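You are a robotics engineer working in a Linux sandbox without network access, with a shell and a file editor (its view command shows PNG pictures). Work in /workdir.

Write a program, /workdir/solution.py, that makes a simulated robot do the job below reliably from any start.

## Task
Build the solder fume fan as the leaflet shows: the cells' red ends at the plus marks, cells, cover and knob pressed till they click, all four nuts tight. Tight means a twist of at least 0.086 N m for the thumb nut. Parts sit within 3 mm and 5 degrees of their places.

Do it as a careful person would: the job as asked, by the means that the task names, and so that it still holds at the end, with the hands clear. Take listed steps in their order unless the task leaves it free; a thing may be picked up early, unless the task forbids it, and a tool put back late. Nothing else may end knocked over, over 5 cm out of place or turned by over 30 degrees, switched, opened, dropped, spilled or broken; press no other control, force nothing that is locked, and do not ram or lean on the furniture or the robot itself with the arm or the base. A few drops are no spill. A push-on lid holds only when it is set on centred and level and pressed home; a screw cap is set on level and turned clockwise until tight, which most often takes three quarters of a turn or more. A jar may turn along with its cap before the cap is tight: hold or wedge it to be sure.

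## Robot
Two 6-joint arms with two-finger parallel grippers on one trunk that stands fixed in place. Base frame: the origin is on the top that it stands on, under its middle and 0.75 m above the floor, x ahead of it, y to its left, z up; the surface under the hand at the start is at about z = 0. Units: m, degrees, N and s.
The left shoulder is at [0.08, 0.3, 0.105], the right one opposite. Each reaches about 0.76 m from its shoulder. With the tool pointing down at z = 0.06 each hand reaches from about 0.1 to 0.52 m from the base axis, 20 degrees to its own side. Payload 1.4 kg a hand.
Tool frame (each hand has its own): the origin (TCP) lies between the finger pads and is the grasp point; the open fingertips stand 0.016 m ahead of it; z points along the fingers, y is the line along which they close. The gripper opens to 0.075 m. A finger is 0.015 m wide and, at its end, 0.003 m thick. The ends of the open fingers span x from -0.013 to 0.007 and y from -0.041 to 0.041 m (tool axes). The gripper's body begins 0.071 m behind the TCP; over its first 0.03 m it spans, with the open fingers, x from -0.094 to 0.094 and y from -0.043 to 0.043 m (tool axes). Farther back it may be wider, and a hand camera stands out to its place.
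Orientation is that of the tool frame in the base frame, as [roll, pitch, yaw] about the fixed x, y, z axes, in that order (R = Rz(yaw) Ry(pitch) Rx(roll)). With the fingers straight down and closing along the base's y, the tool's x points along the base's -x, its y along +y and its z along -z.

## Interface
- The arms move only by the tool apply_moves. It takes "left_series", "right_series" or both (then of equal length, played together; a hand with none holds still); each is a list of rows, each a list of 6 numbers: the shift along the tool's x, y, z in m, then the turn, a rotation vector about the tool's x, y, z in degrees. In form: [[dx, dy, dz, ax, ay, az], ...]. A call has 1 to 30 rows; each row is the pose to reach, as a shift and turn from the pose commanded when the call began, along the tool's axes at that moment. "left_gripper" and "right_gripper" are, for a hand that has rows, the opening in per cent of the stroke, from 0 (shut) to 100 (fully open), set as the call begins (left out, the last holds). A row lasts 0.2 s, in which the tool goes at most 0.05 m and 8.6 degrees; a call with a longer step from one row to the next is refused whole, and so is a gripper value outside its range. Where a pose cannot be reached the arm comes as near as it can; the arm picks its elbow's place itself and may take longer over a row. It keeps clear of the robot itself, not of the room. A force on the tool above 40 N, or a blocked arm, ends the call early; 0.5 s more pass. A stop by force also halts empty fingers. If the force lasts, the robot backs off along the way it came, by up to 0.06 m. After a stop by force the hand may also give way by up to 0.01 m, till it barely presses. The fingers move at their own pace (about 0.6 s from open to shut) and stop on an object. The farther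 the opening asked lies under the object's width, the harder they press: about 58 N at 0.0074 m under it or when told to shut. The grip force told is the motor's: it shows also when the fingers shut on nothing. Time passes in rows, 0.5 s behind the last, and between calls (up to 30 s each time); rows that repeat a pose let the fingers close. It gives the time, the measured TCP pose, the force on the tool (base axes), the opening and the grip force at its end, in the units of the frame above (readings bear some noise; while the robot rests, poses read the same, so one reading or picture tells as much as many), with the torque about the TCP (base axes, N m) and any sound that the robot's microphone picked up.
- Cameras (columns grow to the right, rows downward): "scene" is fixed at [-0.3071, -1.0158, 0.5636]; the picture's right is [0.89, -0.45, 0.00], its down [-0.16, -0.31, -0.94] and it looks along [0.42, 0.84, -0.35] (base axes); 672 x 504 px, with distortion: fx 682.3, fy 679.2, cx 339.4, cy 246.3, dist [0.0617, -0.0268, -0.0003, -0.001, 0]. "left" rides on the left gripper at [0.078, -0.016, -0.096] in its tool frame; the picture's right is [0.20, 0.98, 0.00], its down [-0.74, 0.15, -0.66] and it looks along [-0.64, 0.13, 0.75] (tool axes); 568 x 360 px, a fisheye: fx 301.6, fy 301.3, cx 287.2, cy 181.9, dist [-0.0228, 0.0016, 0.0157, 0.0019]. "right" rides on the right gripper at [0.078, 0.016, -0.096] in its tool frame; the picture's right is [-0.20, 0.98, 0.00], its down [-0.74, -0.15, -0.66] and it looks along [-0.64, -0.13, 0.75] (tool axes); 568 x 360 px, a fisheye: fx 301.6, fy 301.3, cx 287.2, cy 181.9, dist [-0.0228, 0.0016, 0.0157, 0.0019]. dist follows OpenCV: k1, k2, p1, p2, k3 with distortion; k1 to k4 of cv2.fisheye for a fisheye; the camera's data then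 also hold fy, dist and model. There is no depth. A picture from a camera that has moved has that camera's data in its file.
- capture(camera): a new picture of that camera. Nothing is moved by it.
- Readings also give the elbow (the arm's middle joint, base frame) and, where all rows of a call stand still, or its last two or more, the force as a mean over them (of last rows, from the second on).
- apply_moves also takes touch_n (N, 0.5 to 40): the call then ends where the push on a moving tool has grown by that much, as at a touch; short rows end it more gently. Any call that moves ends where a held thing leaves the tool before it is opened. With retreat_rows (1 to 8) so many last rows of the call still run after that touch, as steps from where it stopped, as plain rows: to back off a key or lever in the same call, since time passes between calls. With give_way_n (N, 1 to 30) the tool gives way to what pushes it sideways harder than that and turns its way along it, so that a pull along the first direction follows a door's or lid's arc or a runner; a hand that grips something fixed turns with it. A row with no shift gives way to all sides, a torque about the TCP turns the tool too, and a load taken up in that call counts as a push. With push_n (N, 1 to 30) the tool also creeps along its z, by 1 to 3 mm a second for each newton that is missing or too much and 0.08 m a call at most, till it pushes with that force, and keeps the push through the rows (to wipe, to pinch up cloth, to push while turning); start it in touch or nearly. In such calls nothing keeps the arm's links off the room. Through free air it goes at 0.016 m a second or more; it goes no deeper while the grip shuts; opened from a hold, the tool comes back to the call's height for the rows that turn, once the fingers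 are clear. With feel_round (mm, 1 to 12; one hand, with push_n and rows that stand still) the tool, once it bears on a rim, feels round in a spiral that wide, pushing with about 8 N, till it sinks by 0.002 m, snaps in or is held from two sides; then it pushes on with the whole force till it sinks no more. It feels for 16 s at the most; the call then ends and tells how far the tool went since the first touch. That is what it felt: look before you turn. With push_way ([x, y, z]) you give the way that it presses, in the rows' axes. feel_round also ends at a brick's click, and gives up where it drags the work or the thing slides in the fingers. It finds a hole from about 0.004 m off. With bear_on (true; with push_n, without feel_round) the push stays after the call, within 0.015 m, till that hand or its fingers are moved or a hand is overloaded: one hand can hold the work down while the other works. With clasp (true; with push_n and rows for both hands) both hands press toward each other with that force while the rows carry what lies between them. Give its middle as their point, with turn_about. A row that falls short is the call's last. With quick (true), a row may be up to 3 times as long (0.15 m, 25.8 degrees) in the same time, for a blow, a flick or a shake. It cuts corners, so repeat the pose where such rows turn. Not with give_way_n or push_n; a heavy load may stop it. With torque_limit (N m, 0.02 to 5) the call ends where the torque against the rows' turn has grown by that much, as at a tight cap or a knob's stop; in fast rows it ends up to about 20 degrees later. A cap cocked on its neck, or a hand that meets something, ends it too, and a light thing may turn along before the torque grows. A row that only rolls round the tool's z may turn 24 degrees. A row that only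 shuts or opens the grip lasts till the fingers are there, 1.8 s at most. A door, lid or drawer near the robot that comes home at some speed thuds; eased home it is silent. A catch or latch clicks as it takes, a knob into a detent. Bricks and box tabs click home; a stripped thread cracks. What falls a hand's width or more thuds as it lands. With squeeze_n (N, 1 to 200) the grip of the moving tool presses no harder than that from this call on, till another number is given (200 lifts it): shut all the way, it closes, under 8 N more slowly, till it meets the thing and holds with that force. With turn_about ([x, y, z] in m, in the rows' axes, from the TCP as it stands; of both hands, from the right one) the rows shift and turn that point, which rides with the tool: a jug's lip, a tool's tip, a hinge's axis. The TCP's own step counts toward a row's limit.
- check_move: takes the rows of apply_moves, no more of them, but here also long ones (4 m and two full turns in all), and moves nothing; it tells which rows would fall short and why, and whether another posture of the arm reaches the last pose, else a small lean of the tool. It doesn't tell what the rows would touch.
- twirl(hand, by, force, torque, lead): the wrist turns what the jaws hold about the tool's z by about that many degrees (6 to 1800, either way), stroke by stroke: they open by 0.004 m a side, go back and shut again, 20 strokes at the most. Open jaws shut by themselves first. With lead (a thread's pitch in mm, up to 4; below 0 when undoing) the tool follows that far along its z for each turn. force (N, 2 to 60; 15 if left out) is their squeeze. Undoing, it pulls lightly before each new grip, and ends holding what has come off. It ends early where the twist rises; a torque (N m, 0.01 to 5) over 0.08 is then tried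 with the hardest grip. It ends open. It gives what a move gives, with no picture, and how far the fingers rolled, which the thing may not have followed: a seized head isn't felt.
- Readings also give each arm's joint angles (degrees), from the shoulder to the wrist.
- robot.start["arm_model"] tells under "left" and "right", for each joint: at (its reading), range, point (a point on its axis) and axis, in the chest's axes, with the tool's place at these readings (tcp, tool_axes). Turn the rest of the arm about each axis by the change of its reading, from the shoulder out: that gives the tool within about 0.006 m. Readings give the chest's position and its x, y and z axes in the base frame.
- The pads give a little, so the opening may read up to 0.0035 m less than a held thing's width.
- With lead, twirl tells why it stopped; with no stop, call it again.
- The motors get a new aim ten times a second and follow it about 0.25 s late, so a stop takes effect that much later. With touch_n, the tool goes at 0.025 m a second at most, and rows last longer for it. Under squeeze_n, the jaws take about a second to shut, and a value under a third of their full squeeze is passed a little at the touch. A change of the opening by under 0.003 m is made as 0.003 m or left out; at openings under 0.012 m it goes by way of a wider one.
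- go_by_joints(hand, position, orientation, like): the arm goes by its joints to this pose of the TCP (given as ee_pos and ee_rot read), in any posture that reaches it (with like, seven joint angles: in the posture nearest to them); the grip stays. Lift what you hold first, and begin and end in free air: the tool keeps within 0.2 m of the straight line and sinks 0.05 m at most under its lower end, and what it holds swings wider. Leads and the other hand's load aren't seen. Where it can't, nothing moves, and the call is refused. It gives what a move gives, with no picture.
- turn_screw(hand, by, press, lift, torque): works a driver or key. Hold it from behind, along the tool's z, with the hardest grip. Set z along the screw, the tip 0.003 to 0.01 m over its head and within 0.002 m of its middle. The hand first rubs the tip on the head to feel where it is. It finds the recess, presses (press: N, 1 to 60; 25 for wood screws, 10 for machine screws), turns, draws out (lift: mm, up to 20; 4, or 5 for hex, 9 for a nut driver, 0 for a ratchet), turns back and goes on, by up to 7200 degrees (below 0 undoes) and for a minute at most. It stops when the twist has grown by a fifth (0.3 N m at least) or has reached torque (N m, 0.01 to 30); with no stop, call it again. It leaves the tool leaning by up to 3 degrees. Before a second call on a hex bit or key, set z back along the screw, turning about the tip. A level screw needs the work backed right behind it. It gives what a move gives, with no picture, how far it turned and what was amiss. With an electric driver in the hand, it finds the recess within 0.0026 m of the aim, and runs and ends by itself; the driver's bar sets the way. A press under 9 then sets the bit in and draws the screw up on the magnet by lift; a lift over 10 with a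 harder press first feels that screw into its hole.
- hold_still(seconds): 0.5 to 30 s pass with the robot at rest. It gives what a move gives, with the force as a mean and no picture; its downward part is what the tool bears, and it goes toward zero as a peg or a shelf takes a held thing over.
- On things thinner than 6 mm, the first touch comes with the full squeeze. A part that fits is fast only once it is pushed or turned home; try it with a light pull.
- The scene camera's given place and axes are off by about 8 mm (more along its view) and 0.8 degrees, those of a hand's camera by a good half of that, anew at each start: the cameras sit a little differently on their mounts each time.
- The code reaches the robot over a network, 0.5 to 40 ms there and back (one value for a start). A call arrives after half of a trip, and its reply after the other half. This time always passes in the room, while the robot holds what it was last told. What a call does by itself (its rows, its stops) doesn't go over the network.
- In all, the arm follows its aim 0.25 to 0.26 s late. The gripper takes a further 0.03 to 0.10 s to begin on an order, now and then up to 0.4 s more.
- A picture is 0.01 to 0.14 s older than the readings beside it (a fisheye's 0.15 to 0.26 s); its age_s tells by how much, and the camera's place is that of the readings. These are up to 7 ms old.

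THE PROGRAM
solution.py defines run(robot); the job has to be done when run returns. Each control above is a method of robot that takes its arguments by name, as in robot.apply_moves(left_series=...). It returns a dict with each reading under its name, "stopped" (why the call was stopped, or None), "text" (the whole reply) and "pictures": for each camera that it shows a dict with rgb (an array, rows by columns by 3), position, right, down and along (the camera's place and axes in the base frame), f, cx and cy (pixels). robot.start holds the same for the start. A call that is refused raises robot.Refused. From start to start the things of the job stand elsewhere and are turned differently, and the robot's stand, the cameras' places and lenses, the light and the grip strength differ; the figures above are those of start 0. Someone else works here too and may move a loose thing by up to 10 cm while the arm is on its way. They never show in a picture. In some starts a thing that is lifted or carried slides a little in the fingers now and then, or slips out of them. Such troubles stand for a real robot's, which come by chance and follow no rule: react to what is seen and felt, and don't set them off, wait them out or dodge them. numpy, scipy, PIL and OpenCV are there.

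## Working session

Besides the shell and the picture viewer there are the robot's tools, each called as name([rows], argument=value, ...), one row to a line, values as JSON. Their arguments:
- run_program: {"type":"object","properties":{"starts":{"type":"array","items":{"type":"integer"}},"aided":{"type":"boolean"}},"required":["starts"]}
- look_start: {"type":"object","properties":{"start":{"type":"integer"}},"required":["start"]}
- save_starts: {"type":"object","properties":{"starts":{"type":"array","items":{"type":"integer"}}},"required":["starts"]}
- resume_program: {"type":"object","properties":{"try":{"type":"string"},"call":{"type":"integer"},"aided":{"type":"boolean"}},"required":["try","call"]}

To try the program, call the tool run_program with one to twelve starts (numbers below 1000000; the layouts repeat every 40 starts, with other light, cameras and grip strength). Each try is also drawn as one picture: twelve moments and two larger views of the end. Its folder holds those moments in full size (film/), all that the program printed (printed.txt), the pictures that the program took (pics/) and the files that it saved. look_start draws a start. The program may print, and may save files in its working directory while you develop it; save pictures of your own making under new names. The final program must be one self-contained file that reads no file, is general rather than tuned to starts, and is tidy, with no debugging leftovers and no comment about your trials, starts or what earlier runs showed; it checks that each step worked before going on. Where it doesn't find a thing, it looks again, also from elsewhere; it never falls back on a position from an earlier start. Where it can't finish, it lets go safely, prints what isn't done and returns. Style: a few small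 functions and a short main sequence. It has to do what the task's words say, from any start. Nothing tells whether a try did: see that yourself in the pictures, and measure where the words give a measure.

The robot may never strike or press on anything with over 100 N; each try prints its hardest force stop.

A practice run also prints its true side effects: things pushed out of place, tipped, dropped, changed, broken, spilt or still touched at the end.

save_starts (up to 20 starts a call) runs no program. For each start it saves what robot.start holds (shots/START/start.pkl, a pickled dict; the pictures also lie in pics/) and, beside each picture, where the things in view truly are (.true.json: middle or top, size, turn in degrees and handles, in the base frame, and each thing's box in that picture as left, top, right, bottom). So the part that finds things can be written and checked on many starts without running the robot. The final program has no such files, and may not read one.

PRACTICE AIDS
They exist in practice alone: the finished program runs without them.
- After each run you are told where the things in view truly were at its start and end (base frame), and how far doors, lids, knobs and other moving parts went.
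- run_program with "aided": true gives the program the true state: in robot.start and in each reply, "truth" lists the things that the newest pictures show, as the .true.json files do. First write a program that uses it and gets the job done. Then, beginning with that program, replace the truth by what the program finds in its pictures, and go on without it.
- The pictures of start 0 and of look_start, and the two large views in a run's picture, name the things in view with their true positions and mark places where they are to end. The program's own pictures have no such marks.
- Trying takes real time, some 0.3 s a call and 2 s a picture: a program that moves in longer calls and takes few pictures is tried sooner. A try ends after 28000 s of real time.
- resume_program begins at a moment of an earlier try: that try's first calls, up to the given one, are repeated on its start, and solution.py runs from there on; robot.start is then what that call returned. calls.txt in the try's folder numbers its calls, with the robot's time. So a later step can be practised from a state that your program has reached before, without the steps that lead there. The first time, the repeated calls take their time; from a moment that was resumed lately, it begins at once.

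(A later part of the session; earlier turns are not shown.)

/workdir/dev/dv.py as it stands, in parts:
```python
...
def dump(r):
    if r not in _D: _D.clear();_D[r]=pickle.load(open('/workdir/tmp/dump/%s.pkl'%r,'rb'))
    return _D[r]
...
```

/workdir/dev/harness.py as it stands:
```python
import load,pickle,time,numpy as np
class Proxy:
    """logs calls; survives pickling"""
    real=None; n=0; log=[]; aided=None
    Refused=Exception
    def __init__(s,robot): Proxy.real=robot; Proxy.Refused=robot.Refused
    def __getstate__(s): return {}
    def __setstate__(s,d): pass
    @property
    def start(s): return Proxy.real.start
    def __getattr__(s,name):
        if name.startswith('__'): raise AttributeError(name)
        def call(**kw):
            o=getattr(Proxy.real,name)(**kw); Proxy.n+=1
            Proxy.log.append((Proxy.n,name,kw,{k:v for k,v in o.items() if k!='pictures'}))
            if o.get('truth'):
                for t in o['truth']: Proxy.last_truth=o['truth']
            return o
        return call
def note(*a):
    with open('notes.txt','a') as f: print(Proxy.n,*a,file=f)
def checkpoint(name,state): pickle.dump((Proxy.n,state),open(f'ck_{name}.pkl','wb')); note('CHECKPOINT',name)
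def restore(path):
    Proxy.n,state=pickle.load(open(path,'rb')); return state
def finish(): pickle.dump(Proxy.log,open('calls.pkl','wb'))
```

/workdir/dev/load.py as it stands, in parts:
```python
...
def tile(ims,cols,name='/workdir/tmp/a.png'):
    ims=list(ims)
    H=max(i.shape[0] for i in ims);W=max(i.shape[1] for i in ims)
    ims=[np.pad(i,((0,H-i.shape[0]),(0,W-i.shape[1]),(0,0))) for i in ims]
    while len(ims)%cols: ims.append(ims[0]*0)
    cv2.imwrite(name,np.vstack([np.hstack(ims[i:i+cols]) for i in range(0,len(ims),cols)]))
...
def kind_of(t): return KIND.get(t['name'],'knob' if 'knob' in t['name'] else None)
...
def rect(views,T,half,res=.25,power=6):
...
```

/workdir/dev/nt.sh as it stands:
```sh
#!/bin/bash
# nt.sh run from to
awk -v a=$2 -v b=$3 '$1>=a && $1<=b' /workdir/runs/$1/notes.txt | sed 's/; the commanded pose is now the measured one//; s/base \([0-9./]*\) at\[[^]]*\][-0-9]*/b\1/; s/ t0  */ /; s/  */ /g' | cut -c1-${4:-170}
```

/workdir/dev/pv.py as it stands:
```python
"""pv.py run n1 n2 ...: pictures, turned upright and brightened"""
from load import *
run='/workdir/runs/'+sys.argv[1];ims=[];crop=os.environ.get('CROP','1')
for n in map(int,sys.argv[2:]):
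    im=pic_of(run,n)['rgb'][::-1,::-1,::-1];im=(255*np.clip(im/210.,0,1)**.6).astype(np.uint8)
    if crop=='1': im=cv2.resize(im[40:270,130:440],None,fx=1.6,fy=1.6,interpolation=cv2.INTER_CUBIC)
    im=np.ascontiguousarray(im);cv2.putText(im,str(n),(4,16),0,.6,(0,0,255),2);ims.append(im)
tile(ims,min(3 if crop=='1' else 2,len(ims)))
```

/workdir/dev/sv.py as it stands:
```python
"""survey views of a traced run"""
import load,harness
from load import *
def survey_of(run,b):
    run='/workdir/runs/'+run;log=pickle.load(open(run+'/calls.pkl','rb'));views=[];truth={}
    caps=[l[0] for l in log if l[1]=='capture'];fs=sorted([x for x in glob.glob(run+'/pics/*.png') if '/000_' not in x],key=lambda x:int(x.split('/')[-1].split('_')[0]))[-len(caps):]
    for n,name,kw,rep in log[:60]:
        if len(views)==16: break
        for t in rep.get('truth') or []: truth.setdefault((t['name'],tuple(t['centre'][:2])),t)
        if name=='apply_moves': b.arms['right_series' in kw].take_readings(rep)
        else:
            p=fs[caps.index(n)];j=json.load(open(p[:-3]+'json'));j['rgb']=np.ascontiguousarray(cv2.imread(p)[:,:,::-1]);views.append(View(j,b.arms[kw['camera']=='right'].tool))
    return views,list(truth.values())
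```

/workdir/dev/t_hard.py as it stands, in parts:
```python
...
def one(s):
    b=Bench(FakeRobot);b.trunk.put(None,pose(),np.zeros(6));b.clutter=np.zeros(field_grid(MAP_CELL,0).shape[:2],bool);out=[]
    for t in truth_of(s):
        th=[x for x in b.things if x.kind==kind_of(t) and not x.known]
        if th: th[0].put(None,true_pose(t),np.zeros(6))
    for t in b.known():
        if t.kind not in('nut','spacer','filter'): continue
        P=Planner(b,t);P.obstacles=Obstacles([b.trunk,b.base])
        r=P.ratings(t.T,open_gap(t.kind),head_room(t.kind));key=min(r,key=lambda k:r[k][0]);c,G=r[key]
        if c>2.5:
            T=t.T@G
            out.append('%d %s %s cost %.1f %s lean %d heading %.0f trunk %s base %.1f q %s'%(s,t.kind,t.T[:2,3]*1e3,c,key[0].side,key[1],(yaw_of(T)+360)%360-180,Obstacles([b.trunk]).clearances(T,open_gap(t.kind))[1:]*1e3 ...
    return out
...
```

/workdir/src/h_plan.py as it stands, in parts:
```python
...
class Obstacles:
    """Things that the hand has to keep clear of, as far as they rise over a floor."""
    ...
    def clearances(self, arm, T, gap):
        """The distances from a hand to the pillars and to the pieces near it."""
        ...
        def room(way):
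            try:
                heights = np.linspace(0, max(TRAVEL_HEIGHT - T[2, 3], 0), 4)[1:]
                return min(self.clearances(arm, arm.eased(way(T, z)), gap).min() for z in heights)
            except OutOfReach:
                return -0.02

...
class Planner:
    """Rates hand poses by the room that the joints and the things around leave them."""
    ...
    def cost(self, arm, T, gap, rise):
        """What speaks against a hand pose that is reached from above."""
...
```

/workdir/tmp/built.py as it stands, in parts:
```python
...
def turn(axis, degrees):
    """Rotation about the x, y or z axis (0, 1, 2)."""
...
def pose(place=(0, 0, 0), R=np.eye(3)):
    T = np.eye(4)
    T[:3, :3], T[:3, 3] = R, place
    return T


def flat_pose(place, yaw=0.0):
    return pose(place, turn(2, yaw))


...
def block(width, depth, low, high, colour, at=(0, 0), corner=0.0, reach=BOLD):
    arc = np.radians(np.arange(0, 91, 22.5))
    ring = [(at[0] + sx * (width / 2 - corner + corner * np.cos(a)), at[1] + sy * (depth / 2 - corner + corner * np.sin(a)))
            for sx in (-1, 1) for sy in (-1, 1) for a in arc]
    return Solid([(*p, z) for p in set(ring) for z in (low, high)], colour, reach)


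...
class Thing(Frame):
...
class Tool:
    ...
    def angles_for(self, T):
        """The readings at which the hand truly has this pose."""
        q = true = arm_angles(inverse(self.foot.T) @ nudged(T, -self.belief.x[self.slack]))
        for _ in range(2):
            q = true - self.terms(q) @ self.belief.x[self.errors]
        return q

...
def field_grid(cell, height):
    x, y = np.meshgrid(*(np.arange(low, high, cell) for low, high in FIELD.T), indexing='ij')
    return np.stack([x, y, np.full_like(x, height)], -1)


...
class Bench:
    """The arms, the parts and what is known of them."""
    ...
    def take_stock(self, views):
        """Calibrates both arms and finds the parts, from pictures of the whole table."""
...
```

```bash
cd /workdir; dev/nt.sh 032_start23 565 667 165 | grep -v "^6[4-6]" ; (cd dev; nohup python rp.py 032_start23 032_start27 > ../tmp/rp.log 2>&1 &) ; cd dev; CROP=0 python pv.py 032_start23 570 572 576 578
```

```text
565 t1065 heard None F [ 0.9 -1.3 1. ]
565 t1065 stroke angle 238 by 3 h 0.00 STOP [0.01, -0.11, -0.06]
566 t1066 grip 29.0 -> 28.8 0N
567 t1068 STEP 15 nut cpu 123 rss 294
567 t1068 choose left at[120.5 321.7 -0.2]1 lean -30 head 61 ideal 0.4
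570 approach l f0.73 nut 0.97/39 at[122.3 321.8 -0.2]1 miss[-7.4 -19.1 -40.8|-0.3 -0.0 -0.2] trim[0.0 0.0 -1.0
571 t1078 heard None F [-2.5 4. 18.5]
572 approach l f0.75 nut 1.00/38 at[120.9 321.2 -0.2]1 miss[-6.7 -15.2 -27.4|-1.5 1.1 -0.6] trim[-1.1 -4.8 -8.0
573 t1080 !! Setback: the left hand was stopped (stopped in row 5 (left hand): the force on the tool passed its limit at 44 N (the readings are from after the stop))
573 t1080 choose left at[120.9 321.2 -0.2]1 lean -30 head 61 ideal 0.4
576 approach l f0.73 nut 1.00/40 at[122. 322.2 -0.2]1 miss[-10.9 -19.8 -30.8|-0.5 0.8 -0.2] trim[0.0 0.0 -1.0
577 t1089 heard None F [-2. 5.9 19.9]
578 approach l f0.72 nut 0.88/40 at[120. 320.4 -0.2]1 miss[-11.7 -19.2 -24.9|-2.4 1.7 -0.5] trim[-3.7 -6.6 -8.0
579 t1091 !! Setback: the left hand was stopped (stopped in row 4 (left hand): the force on the tool passed its limit at 40 N (the readings are from after the stop))
579 t1091 choose left at[120. 320.4 -0.2]1 lean -30 head 61 ideal 0.4
582 approach l f0.73 nut 0.95/39 at[121.8 322.2 -0.2]1 miss[-9.1 -16.9 -36.2|-0.3 0.4 -0.5] trim[0.0 0.0 -1.0
583 t1100 heard None F [-3.7 3.9 22.9]
584 approach l f0.74 nut 1.00/39 at[120.3 320.2 -0.2]1 miss[-8.6 -15.5 -25.4|-1.4 1.2 -0.5] trim[-2.1 -4.2 -8.0
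585 t1101 !! Setback: the left hand was stopped (stopped in row 5 (left hand): the force on the tool passed its limit at 44 N (the readings are from after the stop))
585 t1101 choose left at[120.3 320.2 -0.2]1 lean -30 head 61 ideal 0.4
588 approach l f0.73 nut 0.89/40 at[122.1 322.2 -0.2]1 miss[-10.4 -18.7 -32.6|-0.6 0.8 -0.1] trim[0.0 0.0 -1.0
589 t1111 heard None F [-3.8 5.5 21. ]
590 approach l f0.73 nut 0.88/40 at[120.5 320.4 -0.2]1 miss[-10.9 -17.8 -26.0|-1.9 1.3 -0.4] trim[-3.4 -5.8 -8.0
591 t1112 !! Setback: the left hand was stopped (stopped in row 5 (left hand): the force on the tool passed its limit at 40 N (the readings are from after the stop))
591 t1112 choose left at[120.5 320.4 -0.2]1 lean -20 head 61 ideal 0.4
594 approach l f0.70 nut 0.90/41 at[121.4 321.6 -0.2]1 miss[-8.1 -12.2 -33.8|-0.3 0.4 -0.3] trim[0.0 0.0 -1.0
596 approach l f0.76 nut 0.79/44 at[121.8 321.6 -0.2]1 miss[-0.7 -4.3 -14.5|0.0 -0.0 -0.6] trim[0.6 -0.2 -2.3
598 approach l f0.76 nut 0.77/44 at[121.9 321.9 -0.2]0 miss[-0.7 -4.4 -13.7|-0.3 0.0 -1.0] trim[0.2 -0.1 -0.9
599 t1124 heard None F [-7. 5.2 17.5]
600 approach l f0.83 nut 0.76/44 at[122.2 321.7 -0.2]0 miss[-0.4 -4.9 -13.7|-0.4 -0.5 -0.7] trim[1.1 -0.5 -1.6
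601 t1125 heard None F [-7.8 6.1 18.9]
602 approach l f0.82 nut 0.78/44 at[122.2 321.6 -0.2]0 miss[-0.4 -4.8 -13.6|-0.4 -0.8 -0.9] trim[2.2 -1.0 -2.2
603 t1126 heard None F [-7.2 6.3 20.5]
604 approach l f0.81 nut 0.75/44 at[122.2 321.5 -0.2]0 miss[-0.4 -4.8 -13.5|-0.5 -1.1 -1.0] trim[3.4 -1.4 -2.8
605 t1127 heard None F [-6.7 6.6 19.6]
606 approach l f0.81 nut 0.70/44 at[122.2 321.3 -0.2]0 miss[-0.4 -5.0 -13.9|-0.7 -1.5 -1.0] trim[4.5 -1.9 -3.6
607 t1128 heard None F [-7.3 6.3 20.2]
608 approach l f0.73 nut 0.62/42 at[121.9 321. -0.2]0 miss[-0.0 -5.4 -14.1|-1.2 -2.6 -0.4] trim[6.0 -2.7 -4.5
609 t1130 heard None F [-7.7 8.2 21.9]
610 approach l f0.73 nut 0.65/42 at[122. 320.6 -0.2]0 miss[-0.1 -5.4 -13.8|-1.4 -2.9 -0.5] trim[7.3 -3.4 -5.3
610 !! Setback: the fingers did not get down round the nut. @try_step,mount,pick,approach
610 choose left at[122. 320.6 -0.2]0 lean -20 head 60 ideal 0.4
613 approach l f0.71 nut 0.83/41 at[121.9 321.5 -0.2]0 miss[-8.0 -7.4 -28.9|0.4 -0.0 0.1] trim[0.0 0.0 -1.0
615 approach l f0.75 nut 0.68/44 at[121.5 322.1 -0.2]0 miss[-4.6 -4.7 -15.5|0.3 0.5 0.2] trim[-1.1 -0.9 -2.8
617 approach l f0.85 nut 0.74/44 at[121.2 322.5 -0.2]-0 miss[-4.4 -4.6 -15.1|0.2 1.0 -0.1] trim[-2.2 -1.6 -4.4
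619 approach l f0.85 nut 0.72/44 at[121.1 322.5 -0.2]-0 miss[-4.4 -4.6 -15.1|0.2 1.0 -0.4] trim[-3.4 -2.0 -6.0
621 approach l f0.85 nut 0.72/44 at[121.1 322.4 -0.2]-1 miss[-4.4 -4.6 -15.1|0.2 1.0 -0.6] trim[-1.4 -0.8 -2.4
623 approach l f0.85 nut 0.75/44 at[121.1 322.5 -0.2]-1 miss[-4.4 -4.6 -15.2|0.3 1.0 -0.8] trim[-0.6 -0.3 -1.0
625 approach l f0.85 nut 0.69/44 at[121.1 322.5 -0.2]-1 miss[-4.4 -4.7 -15.2|0.3 0.9 -1.0] trim[-0.2 -0.1 -0.4
627 approach l f0.85 nut 0.82/44 at[121.2 322.5 -0.2]-1 miss[-4.3 -4.7 -15.2|0.3 0.9 -1.2] trim[-0.1 -0.0 -0.2
629 approach l f0.85 nut 0.79/44 at[121.3 322.4 -0.2]-1 miss[-4.3 -4.7 -15.1|0.3 0.9 -1.4] trim[-0.0 -0.0 -0.1
629 !! Setback: the fingers did not get down round the nut. @try_step,mount,pick,approach
629 choose left at[121.3 322.4 -0.2]-1 lean -30 head 59 ideal 0.4
632 approach l f0.76 nut 0.89/40 at[121.8 322.3 -0.2]-2 miss[-8.0 -18.6 -33.2|-0.2 -0.7 -0.3] trim[0.0 0.0 -1.0
633 t1155 heard None F [-4.6 6.6 22.6]
634 approach l f0.72 nut 0.92/40 at[120.1 320. -0.2]-1 miss[-8.8 -18.0 -25.5|-2.3 0.8 -0.6] trim[-2.0 -5.7 -8.0
635 t1157 !! Setback: the left hand was stopped (stopped in row 5 (left hand): the force on the tool passed its limit at 40 N (the readings are from after the stop))
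635 t1157 choose left at[120.1 320. -0.2]-1 lean -30 head 59 ideal 0.4
638 approach l f0.72 nut 0.95/38 at[122. 322. -0.2]-1 miss[-9.9 -15.5 -34.8|0.2 0.8 -0.5] trim[0.0 0.0 -1.0
639 t1166 heard None F [-3.7 5.9 19.3]
```

View /workdir/tmp/a.png

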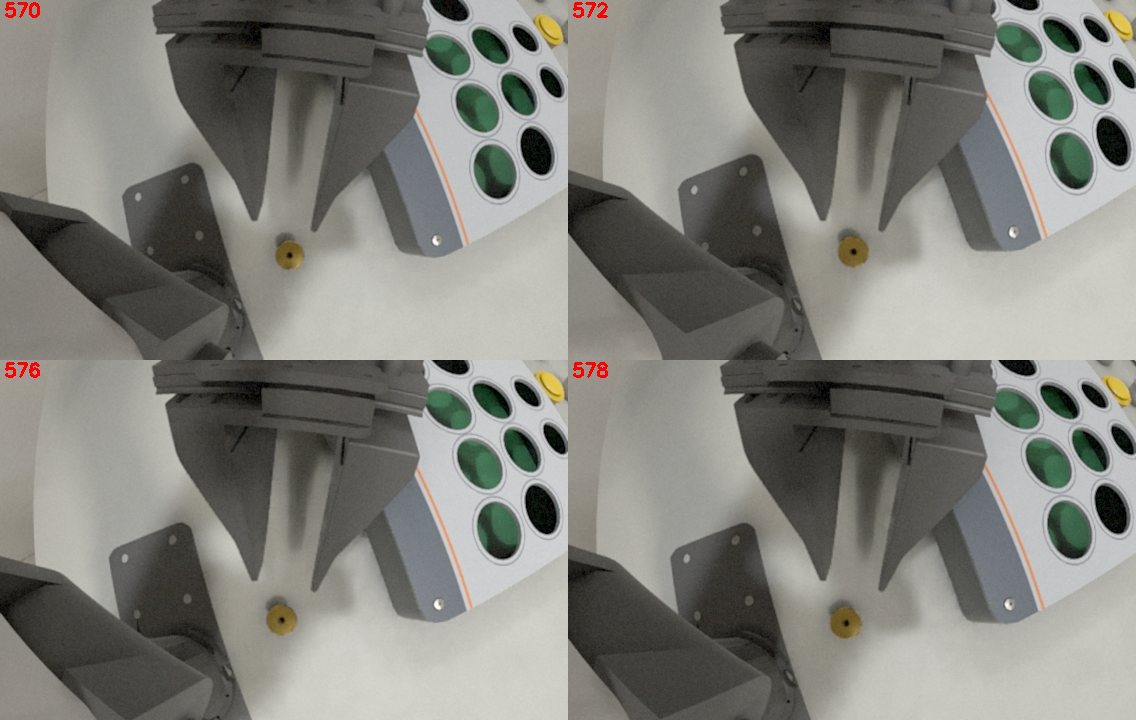

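View /workdir/runs/032_start23/film.png

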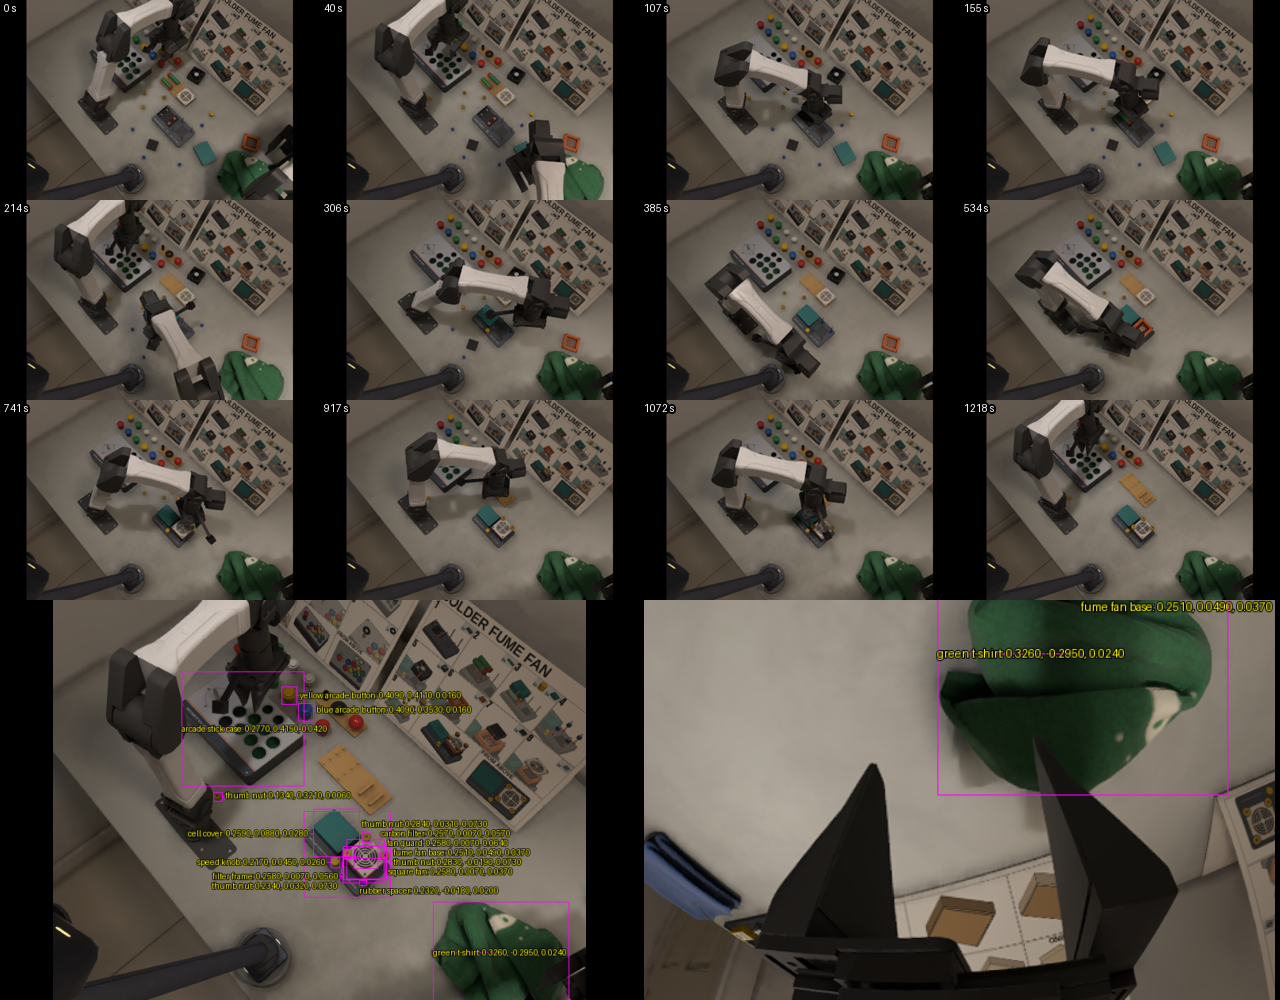

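```bash
cd /workdir/dev && python - <<'E'
from load import *
import collections
S=collections.defaultdict(list)
for s in range(40):
    seen={}
    for f in glob.glob(f'/workdir/shots/{s}/pics/*.true.json'):
        for t in json.load(open(f))['things']:
            if not kind_of(t): seen.setdefault(t['name'],t)
    for k,t in seen.items(): S[k].append((s,t))
for k,v in S.items(): print(k,len(v),{a:b for a,b in v[0][1].items() if a not in('name','box')})
log=pickle.load(open('/workdir/runs/032_start23/calls.pkl','rb'))
for n in (569,571,573,577,595,597,599,609,614,616,620):
    r=log[n-1][3];print(n,r['left_ee_pos'],r['left_ee_rot'],r['left_joint angles'],r['left_ft_force'],r['left_torque'],[k[:150]+str(r[k])[:150] for k in r if 'reach' in k])
for l in log[560:]:
    for t in l[3].get('truth') or []:
        if 'case' in t['name']: c=t
print(c)
E
```

```text
lever sleeve 1 {'centre': [0.422, 0.304, 0.018], 'size': [0.014, 0.014, 0.025], 'yaw': -90.0, 'tilt': 0, 'foot_top_z': [0.005, 0.03]}
blue arcade button 4 {'centre': [0.359, 0.303, 0.016], 'size': [0.033, 0.033, 0.031], 'yaw': -90.0, 'tilt': 0, 'foot_top_z': [0.0, 0.032]}
red arcade button 1 {'centre': [0.409, 0.245, 0.016], 'size': [0.033, 0.033, 0.031], 'yaw': 58.0, 'tilt': 0, 'foot_top_z': [0.0, 0.032]}
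569 [0.1388, 0.3553, 0.0555] [-179.0, -27.4, -119.7] [-49.7, -0.5, 0.0, 132.7, 74.7, 84.2, 9.5] [0.0, 0.5, -0.2] [-0.01, -0.01, 0.0] []
571 [0.1368, 0.3508, 0.0423] [-178.5, -25.8, -119.7] [-49.4, -1.7, 0.0, 136.2, 70.6, 83.8, 9.8] [-2.5, 4.0, 18.5] [1.51, -1.44, 0.5] []
573 [0.135, 0.348, 0.0421] [-178.9, -24.7, -119.0] [-49.2, -3.6, 0.0, 137.3, 70.3, 84.1, 10.7] [-0.8, 0.7, 6.5] [0.52, -0.43, 0.11] []
577 [0.1411, 0.3541, 0.04] [-178.4, -24.7, -119.9] [-48.9, -1.3, 0.0, 135.8, 69.5, 83.8, 10.2] [-2.0, 5.9, 19.9] [1.06, -1.22, 0.5] []
595 [0.1319, 0.3389, 0.0311] [-178.9, -17.6, -120.1] [-46.2, -12.2, 0.0, 143.3, 65.7, 84.8, 13.1] [0.0, 2.7, 5.1] [0.2, -0.39, 0.11] []
597 [0.1321, 0.3392, 0.0304] [-179.0, -17.3, -120.1] [-46.0, -12.4, 0.0, 143.6, 65.4, 84.9, 13.4] [-3.3, 5.4, 15.1] [0.42, -0.99, 0.48] ["left hand out of reach, approached as far as the arm canrow 4 (row 4: the arm would meet the robot's body; short by 0.005 m and 0.0 degrees)"]
599 [0.1322, 0.3394, 0.0303] [-179.5, -17.5, -120.3] [-45.4, -12.0, 0.0, 143.4, 65.4, 85.3, 13.6] [-7.0, 5.2, 17.5] [0.6, -1.26, 0.66] []
609 [0.1318, 0.3384, 0.0303] [177.8, -17.8, -119.8] [-43.2, -11.2, 0.0, 143.0, 65.9, 87.0, 16.2] [-7.7, 8.2, 21.9] [0.69, -1.57, 0.93] []
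614 [0.1356, 0.3398, 0.0322] [-178.3, -17.4, -121.7] [-45.2, -11.8, 0.0, 142.7, 65.7, 84.5, 12.5] [0.9, 1.8, 8.3] [0.3, -0.34, 0.05] []
616 [0.1351, 0.3402, 0.0319] [-178.0, -17.1, -121.8] [-45.6, -12.0, 0.0, 142.8, 65.6, 84.4, 12.1] [1.5, -0.1, 9.5] [0.26, -0.3, -0.01] []
620 [0.1351, 0.3401, 0.0319] [-178.0, -17.1, -121.8] [-45.6, -12.0, 0.0, 142.8, 65.5, 84.4, 12.1] [1.4, 0.6, 9.0] [0.32, -0.38, -0.01] ["left hand out of reach, approached as far as the arm canrow 2 (row 2: the arm would meet the robot's body; short by 0.008 m and 0.0 degrees)"]Traceback (most recent call last):
  File "<stdin>", line 17, in <module>
NameError: name 'c' is not defined
```

```bash
cd /workdir/dev && python - <<'E'
from load import *
S={}
for f in glob.glob('/workdir/runs/03*/calls.pkl'):
    for l in pickle.load(open(f,'rb')):
        for t in l[3].get('truth') or []:
            if not kind_of(t): S.setdefault(t['name'],t)
for k,t in S.items(): print({a:b for a,b in t.items() if a not in('box',)})
E
cat ../tmp/rp.log; cat t_corner.py
```

```text
from load import *
b=Bench(FakeRobot);b.trunk.put(None,pose(),np.zeros(6));O=Obstacles([b.trunk])
def tilted(kind,place,heading,lean,side,dx=0):
    return pose(place)@pose((0,0,(GRIPS[kind][1]+.08*abs(lean)+.1*abs(side))*MM),turn(2,heading)@turn(0,side)@turn(1,180-lean))@pose(-FINGER_TIP*MM*UP)
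for kind,place in (('spacer',(.127,-.289,0)),('nut',(.108,.22,0))):
  arm=b.arms[place[1]<0]
  for side in (0,10,20,30):
    R=[]
    for heading in range(-180,180,10):
        for lean in range(-35,36,5):
          for sg in {side,-side}:
            T=tilted(kind,place,heading,lean,sg);q=arm.tool.angles_for(T)
            if arm.tool.room(q)<2: continue
            g=(GRIPS[kind][0]+8)*MM;c=O.clearances(arm,T,g);R.append((min(c.min(),.02),heading,lean,sg,c[-1],q,min(O.clearances(arm,T@pose((0,0,-z)),g).min() for z in (.02,.04,.08)),min(O.clearances(arm,raised(T,z),g).min() for z in (.02,.04,.08,.12))))
    for r in sorted(R,key=lambda r:-r[0])[:4]: print(kind,'clear %.1f head %d lean %d side %d ctl %.1f'%(r[0]*1e3,*r[1:4],r[4]*1e3),r[5].round(),'axis %.1f up %.1f'%(r[6]*1e3,r[7]*1e3))
```

```bash
cd /workdir/dev && cat > t_case.py <<'E'
from sv import *
run='032_start23'
st=pickle.load(open('/workdir/runs/%s/start.pkl'%run,'rb'));R=type('R',(),dict(start=st));b=Bench(R);views,tr=survey_of(run,b)
b.take_stock(views);pickle.dump((b,views),open('/workdir/tmp/s23.pkl','wb'))
print(b.trunk.T[:3,3],[a.tool.foot.T[:3,3] for a in b.arms],b.base.T[:3,3])
ims=[rect(views[:8],flat_pose((.22,.36,z),90),140,.5,4) for z in (0,.025,.04,.05)]
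g=field_grid(MAP_CELL,0);i,j=int((.22-FIELD[0,0])/MAP_CELL),int((.36-FIELD[0,1])/MAP_CELL)
m=np.pad(b.clutter,50)[i+3:i+97,j+3:j+97];ims.append(cv2.resize(np.dstack([m*255]*3).astype(np.uint8),(560,560),interpolation=cv2.INTER_NEAREST))
tile(ims,3)
E
python t_case.py
```

```text
[-0.01  0.    0.  ] [array([0.06, 0.3 , 0.1 ]), array([ 0.06, -0.3 ,  0.11])] [0.24 0.05 0.  ]
```

View /workdir/tmp/a.png

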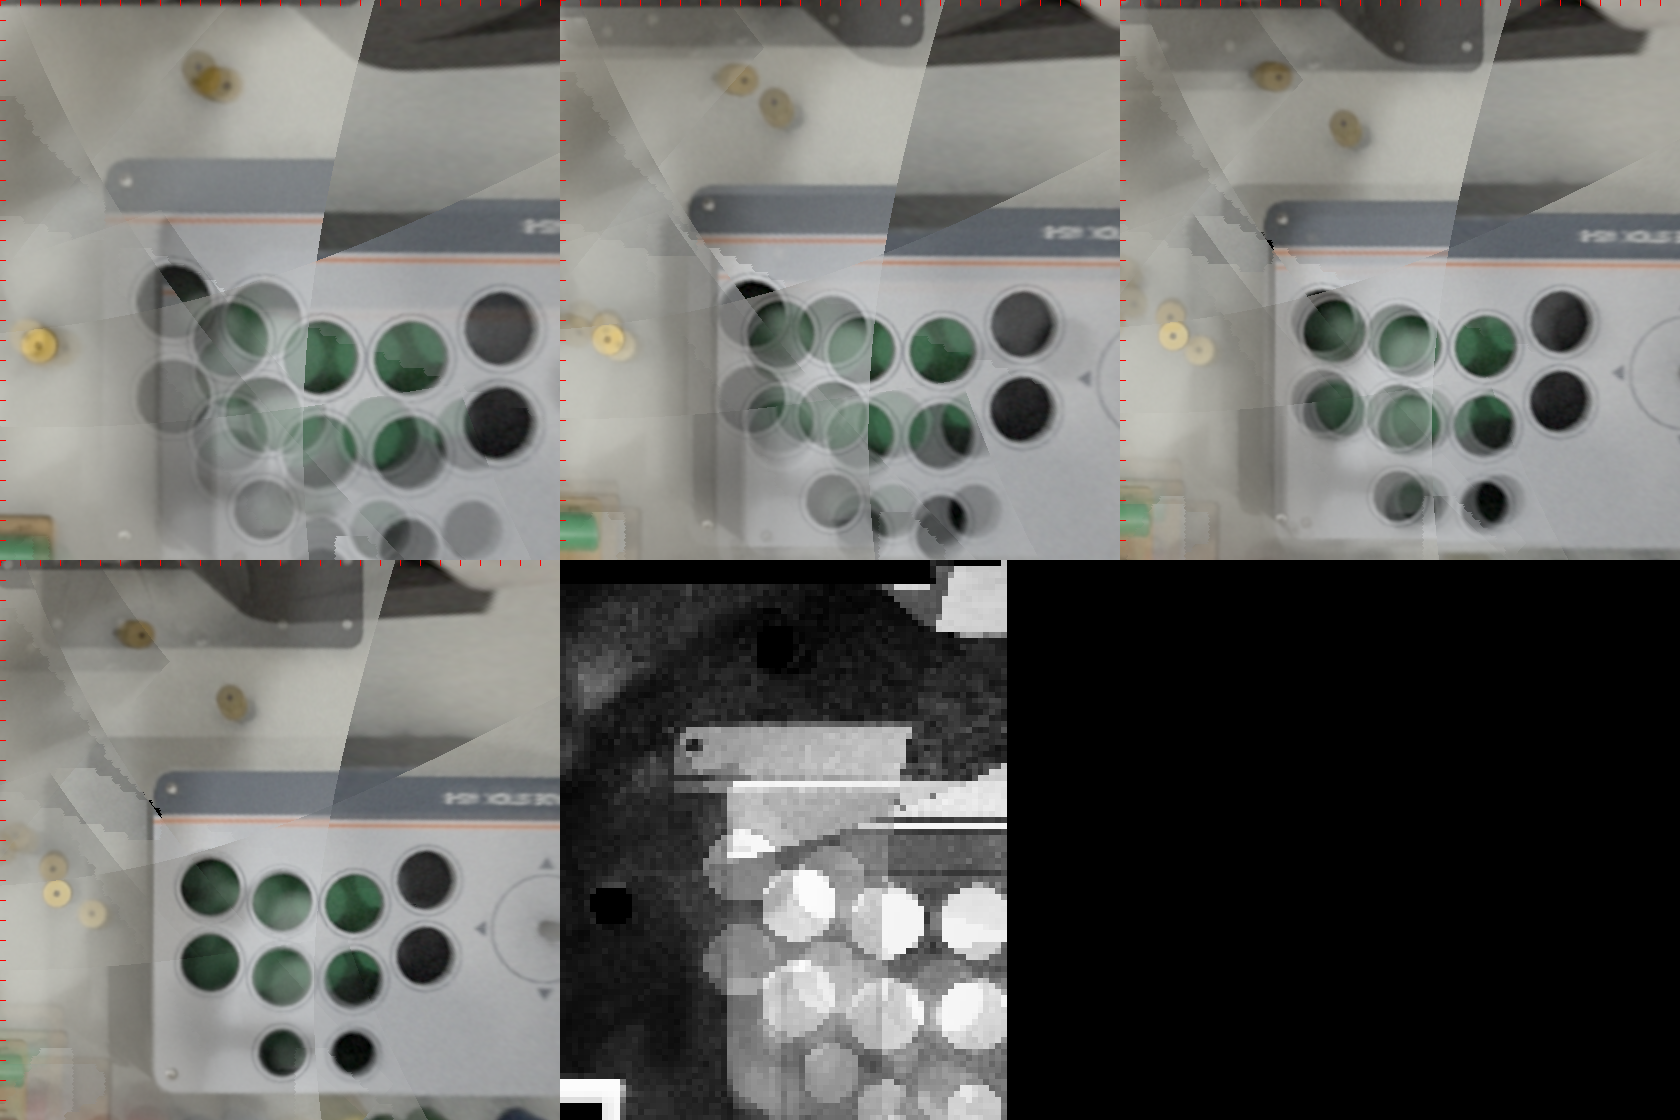

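```bash
cd /workdir/dev && cat > t_corner2.py <<'E'
from load import *
b,views=pickle.load(open('/workdir/tmp/s23.pkl','rb'));O=Obstacles([b.trunk]);SOLIDS['case']=[block(161,230,0,50,'black',(266.5,412))]
c=Thing(b.belief,'case');c.put(None,pose(),np.zeros(6));C=Obstacles([c])
def tilted(kind,place,heading,lean,side,dx=0):
    return pose(place)@pose((0,0,(GRIPS[kind][1]+.08*abs(lean)+.1*abs(side))*MM),turn(2,heading)@turn(0,side)@turn(1,180-lean))@pose((dx,0,-FINGER_TIP*MM))
kind,place='nut',(.1215,.3217,0);print(b.trunk.T[:3,3]*1e3,[a.tool.foot.T[:3,3]*1e3 for a in b.arms])
for arm in b.arms:
  for side in (0,10,20,30):
    R=[]
    for heading in range(-180,180,10):
        for lean in range(-40,61,5):
          for sg in {side,-side}:
            T=tilted(kind,place,heading,lean,sg);q=arm.tool.angles_for(T)
            if arm.tool.room(q)<2: continue
            g=(GRIPS[kind][0]+8)*MM;c=O.clearances(arm,T,g)
            if c.min()<-.006: continue
            cc=C.clearances(arm,T,g)[:-1].min(initial=.05);R.append((min(c.min(),cc,.02),heading,lean,sg,c[:-1].min(initial=.05)*1e3,c[-1]*1e3,cc*1e3,q))
    for r in sorted(R,key=lambda r:-r[0])[:5]: print(arm.side,'clear %.1f head %d lean %d side %d trunk %.1f ctl %.1f case %.1f'%(r[0]*1e3,*r[1:7]),r[7].round(),'cost %.1f'%Planner(b,b.things[-5]).cost(arm,tilted(kind,place,*r[1:4]),g,.012))
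E
time python t_corner2.py
```

```text
Traceback (most recent call last):
  File "/workdir/dev/t_corner2.py", line 2, in <module>
    b,views=pickle.load(open('/workdir/tmp/s23.pkl','rb'));O=Obstacles([b.trunk]);SOLIDS['case']=[block(161,230,0,50,'black',(266.5,412))]
            ~~~~~~~~~~~^^^^^^^^^^^^^^^^^^^^^^^^^^^^^^^^^^^
AttributeError: Can't get attribute 'R' on <module '__main__' from '/workdir/dev/t_corner2.py'>

real	0m0.810s
user	0m0.458s
sys	0m0.036s
```

```bash
cd /workdir/dev && sed -i '2i class R: pass' t_corner2.py && time python t_corner2.py
```

```text
[-12.94   0.62   0.01] [array([ 62.23, 300.85, 102.18]), array([  58.37, -302.27,  107.13])]
left clear -2.3 head 70 lean -10 side 0 trunk -0.2 ctl -2.3 case 2.4 [ 47. -26. 151.  62.  -4.  22.] cost 35.2
left clear -4.7 head 80 lean -15 side 0 trunk 1.1 ctl -4.7 case 5.8 [ 56. -22. 150.  62.  -6.  23.] cost 52.4
left clear -5.2 head 70 lean -15 side 0 trunk 1.6 ctl -1.6 case -5.2 [ 49. -20. 149.  62.  -6.  19.] cost 24.1
left clear -5.7 head 60 lean -15 side 0 trunk -0.2 ctl -0.2 case -5.7 [ 43. -18. 148.  61.  -5.  15.] cost 20.5
left clear -5.8 head 80 lean -20 side 0 trunk 0.6 ctl -5.8 case 1.2 [ 58. -15. 149.  62.  -8.  20.] cost 72.6
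left clear 0.0 head 60 lean -5 side 10 trunk 8.7 ctl 0.0 case 0.6 [ 26. -25. 150.  63.   5.  34.] cost 15.7
left clear -0.2 head 50 lean -5 side 10 trunk 3.3 ctl 4.2 case -0.2 [ 21. -25. 150.  62.   6.  29.] cost 12.2
left clear -0.5 head 80 lean -15 side 10 trunk 10.5 ctl 0.9 case -0.5 [ 45. -16. 148.  63.  -1.  35.] cost 11.3
left clear -1.7 head -60 lean -30 side -10 trunk 14.8 ctl -1.7 case -0.9 [-28.  -2. 146.  64.   7. -33.] cost 19.2
left clear -1.7 head -60 lean -35 side -10 trunk 15.7 ctl -1.7 case -1.3 [-31.   3. 145.  65.   8. -31.] cost 16.8
left clear 1.9 head 90 lean -20 side 20 trunk 6.5 ctl 2.2 case 1.9 [ 48.  -5. 144.  66.   0.  45.] cost 8.3
left clear 1.8 head 90 lean -15 side 20 trunk 9.0 ctl 3.4 case 1.8 [ 44.  -9. 145.  66.   2.  49.] cost 7.3
left clear 1.4 head 90 lean -10 side 20 trunk 11.1 ctl 2.1 case 1.4 [ 39. -13. 146.  66.   4.  53.] cost 8.8
left clear -0.0 head 100 lean -10 side 20 trunk 3.9 ctl -0.0 case 7.2 [ 45. -14. 147.  67.   3.  56.] cost 13.8
left clear -0.0 head 90 lean -5 side 20 trunk 14.1 ctl -0.0 case 4.4 [ 34. -16. 147.  66.   6.  57.] cost 12.9
left clear 3.8 head -60 lean 30 side -30 trunk 7.5 ctl 3.8 case 6.3 [  45.   -6.  144.   76.  -22. -105.] cost 9.0
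left clear 3.5 head -60 lean 25 side -30 trunk 11.2 ctl 4.9 case 3.5 [  40.   -8.  144.   75.  -21. -100.] cost 8.0
left clear 3.4 head -70 lean 35 side -30 trunk 8.5 ctl 4.5 case 3.4 [  44.   -2.  142.   78.  -21. -113.] cost 5396.5
left clear 3.2 head -50 lean 25 side -30 trunk 7.3 ctl 3.2 case 5.1 [ 46.  -9. 145.  74. -23. -96.] cost 9.5
left clear 2.6 head -50 lean 20 side -30 trunk 10.8 ctl 4.1 case 2.6 [ 40. -10. 145.  73. -21. -91.] cost 8.4
right clear -1.0 head 120 lean 60 side 10 trunk 16.5 ctl -0.5 case -1.0 [74. 55. 61. 10. 42. 19.] cost 60.4
right clear -3.3 head 120 lean 55 side 10 trunk 15.1 ctl -3.3 case -0.7 [75. 59. 51. 23. 40. 23.] cost 79.4
right clear -6.4 head 130 lean 60 side 10 trunk 16.8 ctl 1.8 case -6.4 [73. 65. 41. 30. 50. 31.] cost 61245.1
right clear -0.3 head 110 lean 60 side 20 trunk 14.2 ctl -0.3 case 0.5 [74. 54. 67.  2. 39.  3.] cost 14.1
right clear -0.8 head 110 lean 55 side 20 trunk 14.6 ctl 0.1 case -0.8 [74. 57. 56. 16. 39.  7.] cost 10.1
right clear -1.1 head 110 lean 50 side 20 trunk 14.9 ctl 0.4 case -1.1 [75. 63. 41. 31. 38. 11.] cost 9.6
right clear -4.8 head 100 lean 50 side 20 trunk 11.6 ctl -4.8 case 3.3 [76. 55. 58. 17. 30.  0.] cost 45.2
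right clear -4.8 head 100 lean 45 side 20 trunk 13.3 ctl -4.8 case 2.8 [76. 61. 43. 31. 29.  3.] cost 45.7
right clear -0.5 head 160 lean 60 side -30 trunk 17.9 ctl 1.4 case -0.5 [72. 61. 50. 30. 58. 85.] cost 344.0
right clear -1.1 head 100 lean 55 side 30 trunk 14.1 ctl -1.1 case -1.0 [ 74.  55.  65.   5.  37. -10.] cost 16.9
right clear -2.3 head 100 lean 60 side 30 trunk 12.3 ctl -2.3 case -1.0 [ 74.  52.  74.  -8.  36. -14.] cost 162.5
right clear -2.3 head 100 lean 50 side 30 trunk 12.7 ctl -0.0 case -2.3 [74. 59. 52. 19. 38. -6.] cost 11.6
right clear -3.5 head 90 lean 40 side 30 trunk 8.4 ctl -3.5 case 0.8 [75. 65. 36. 35. 31. -9.] cost inf
real	0m12.448s
user	0m8.942s
sys	0m0.068s
```

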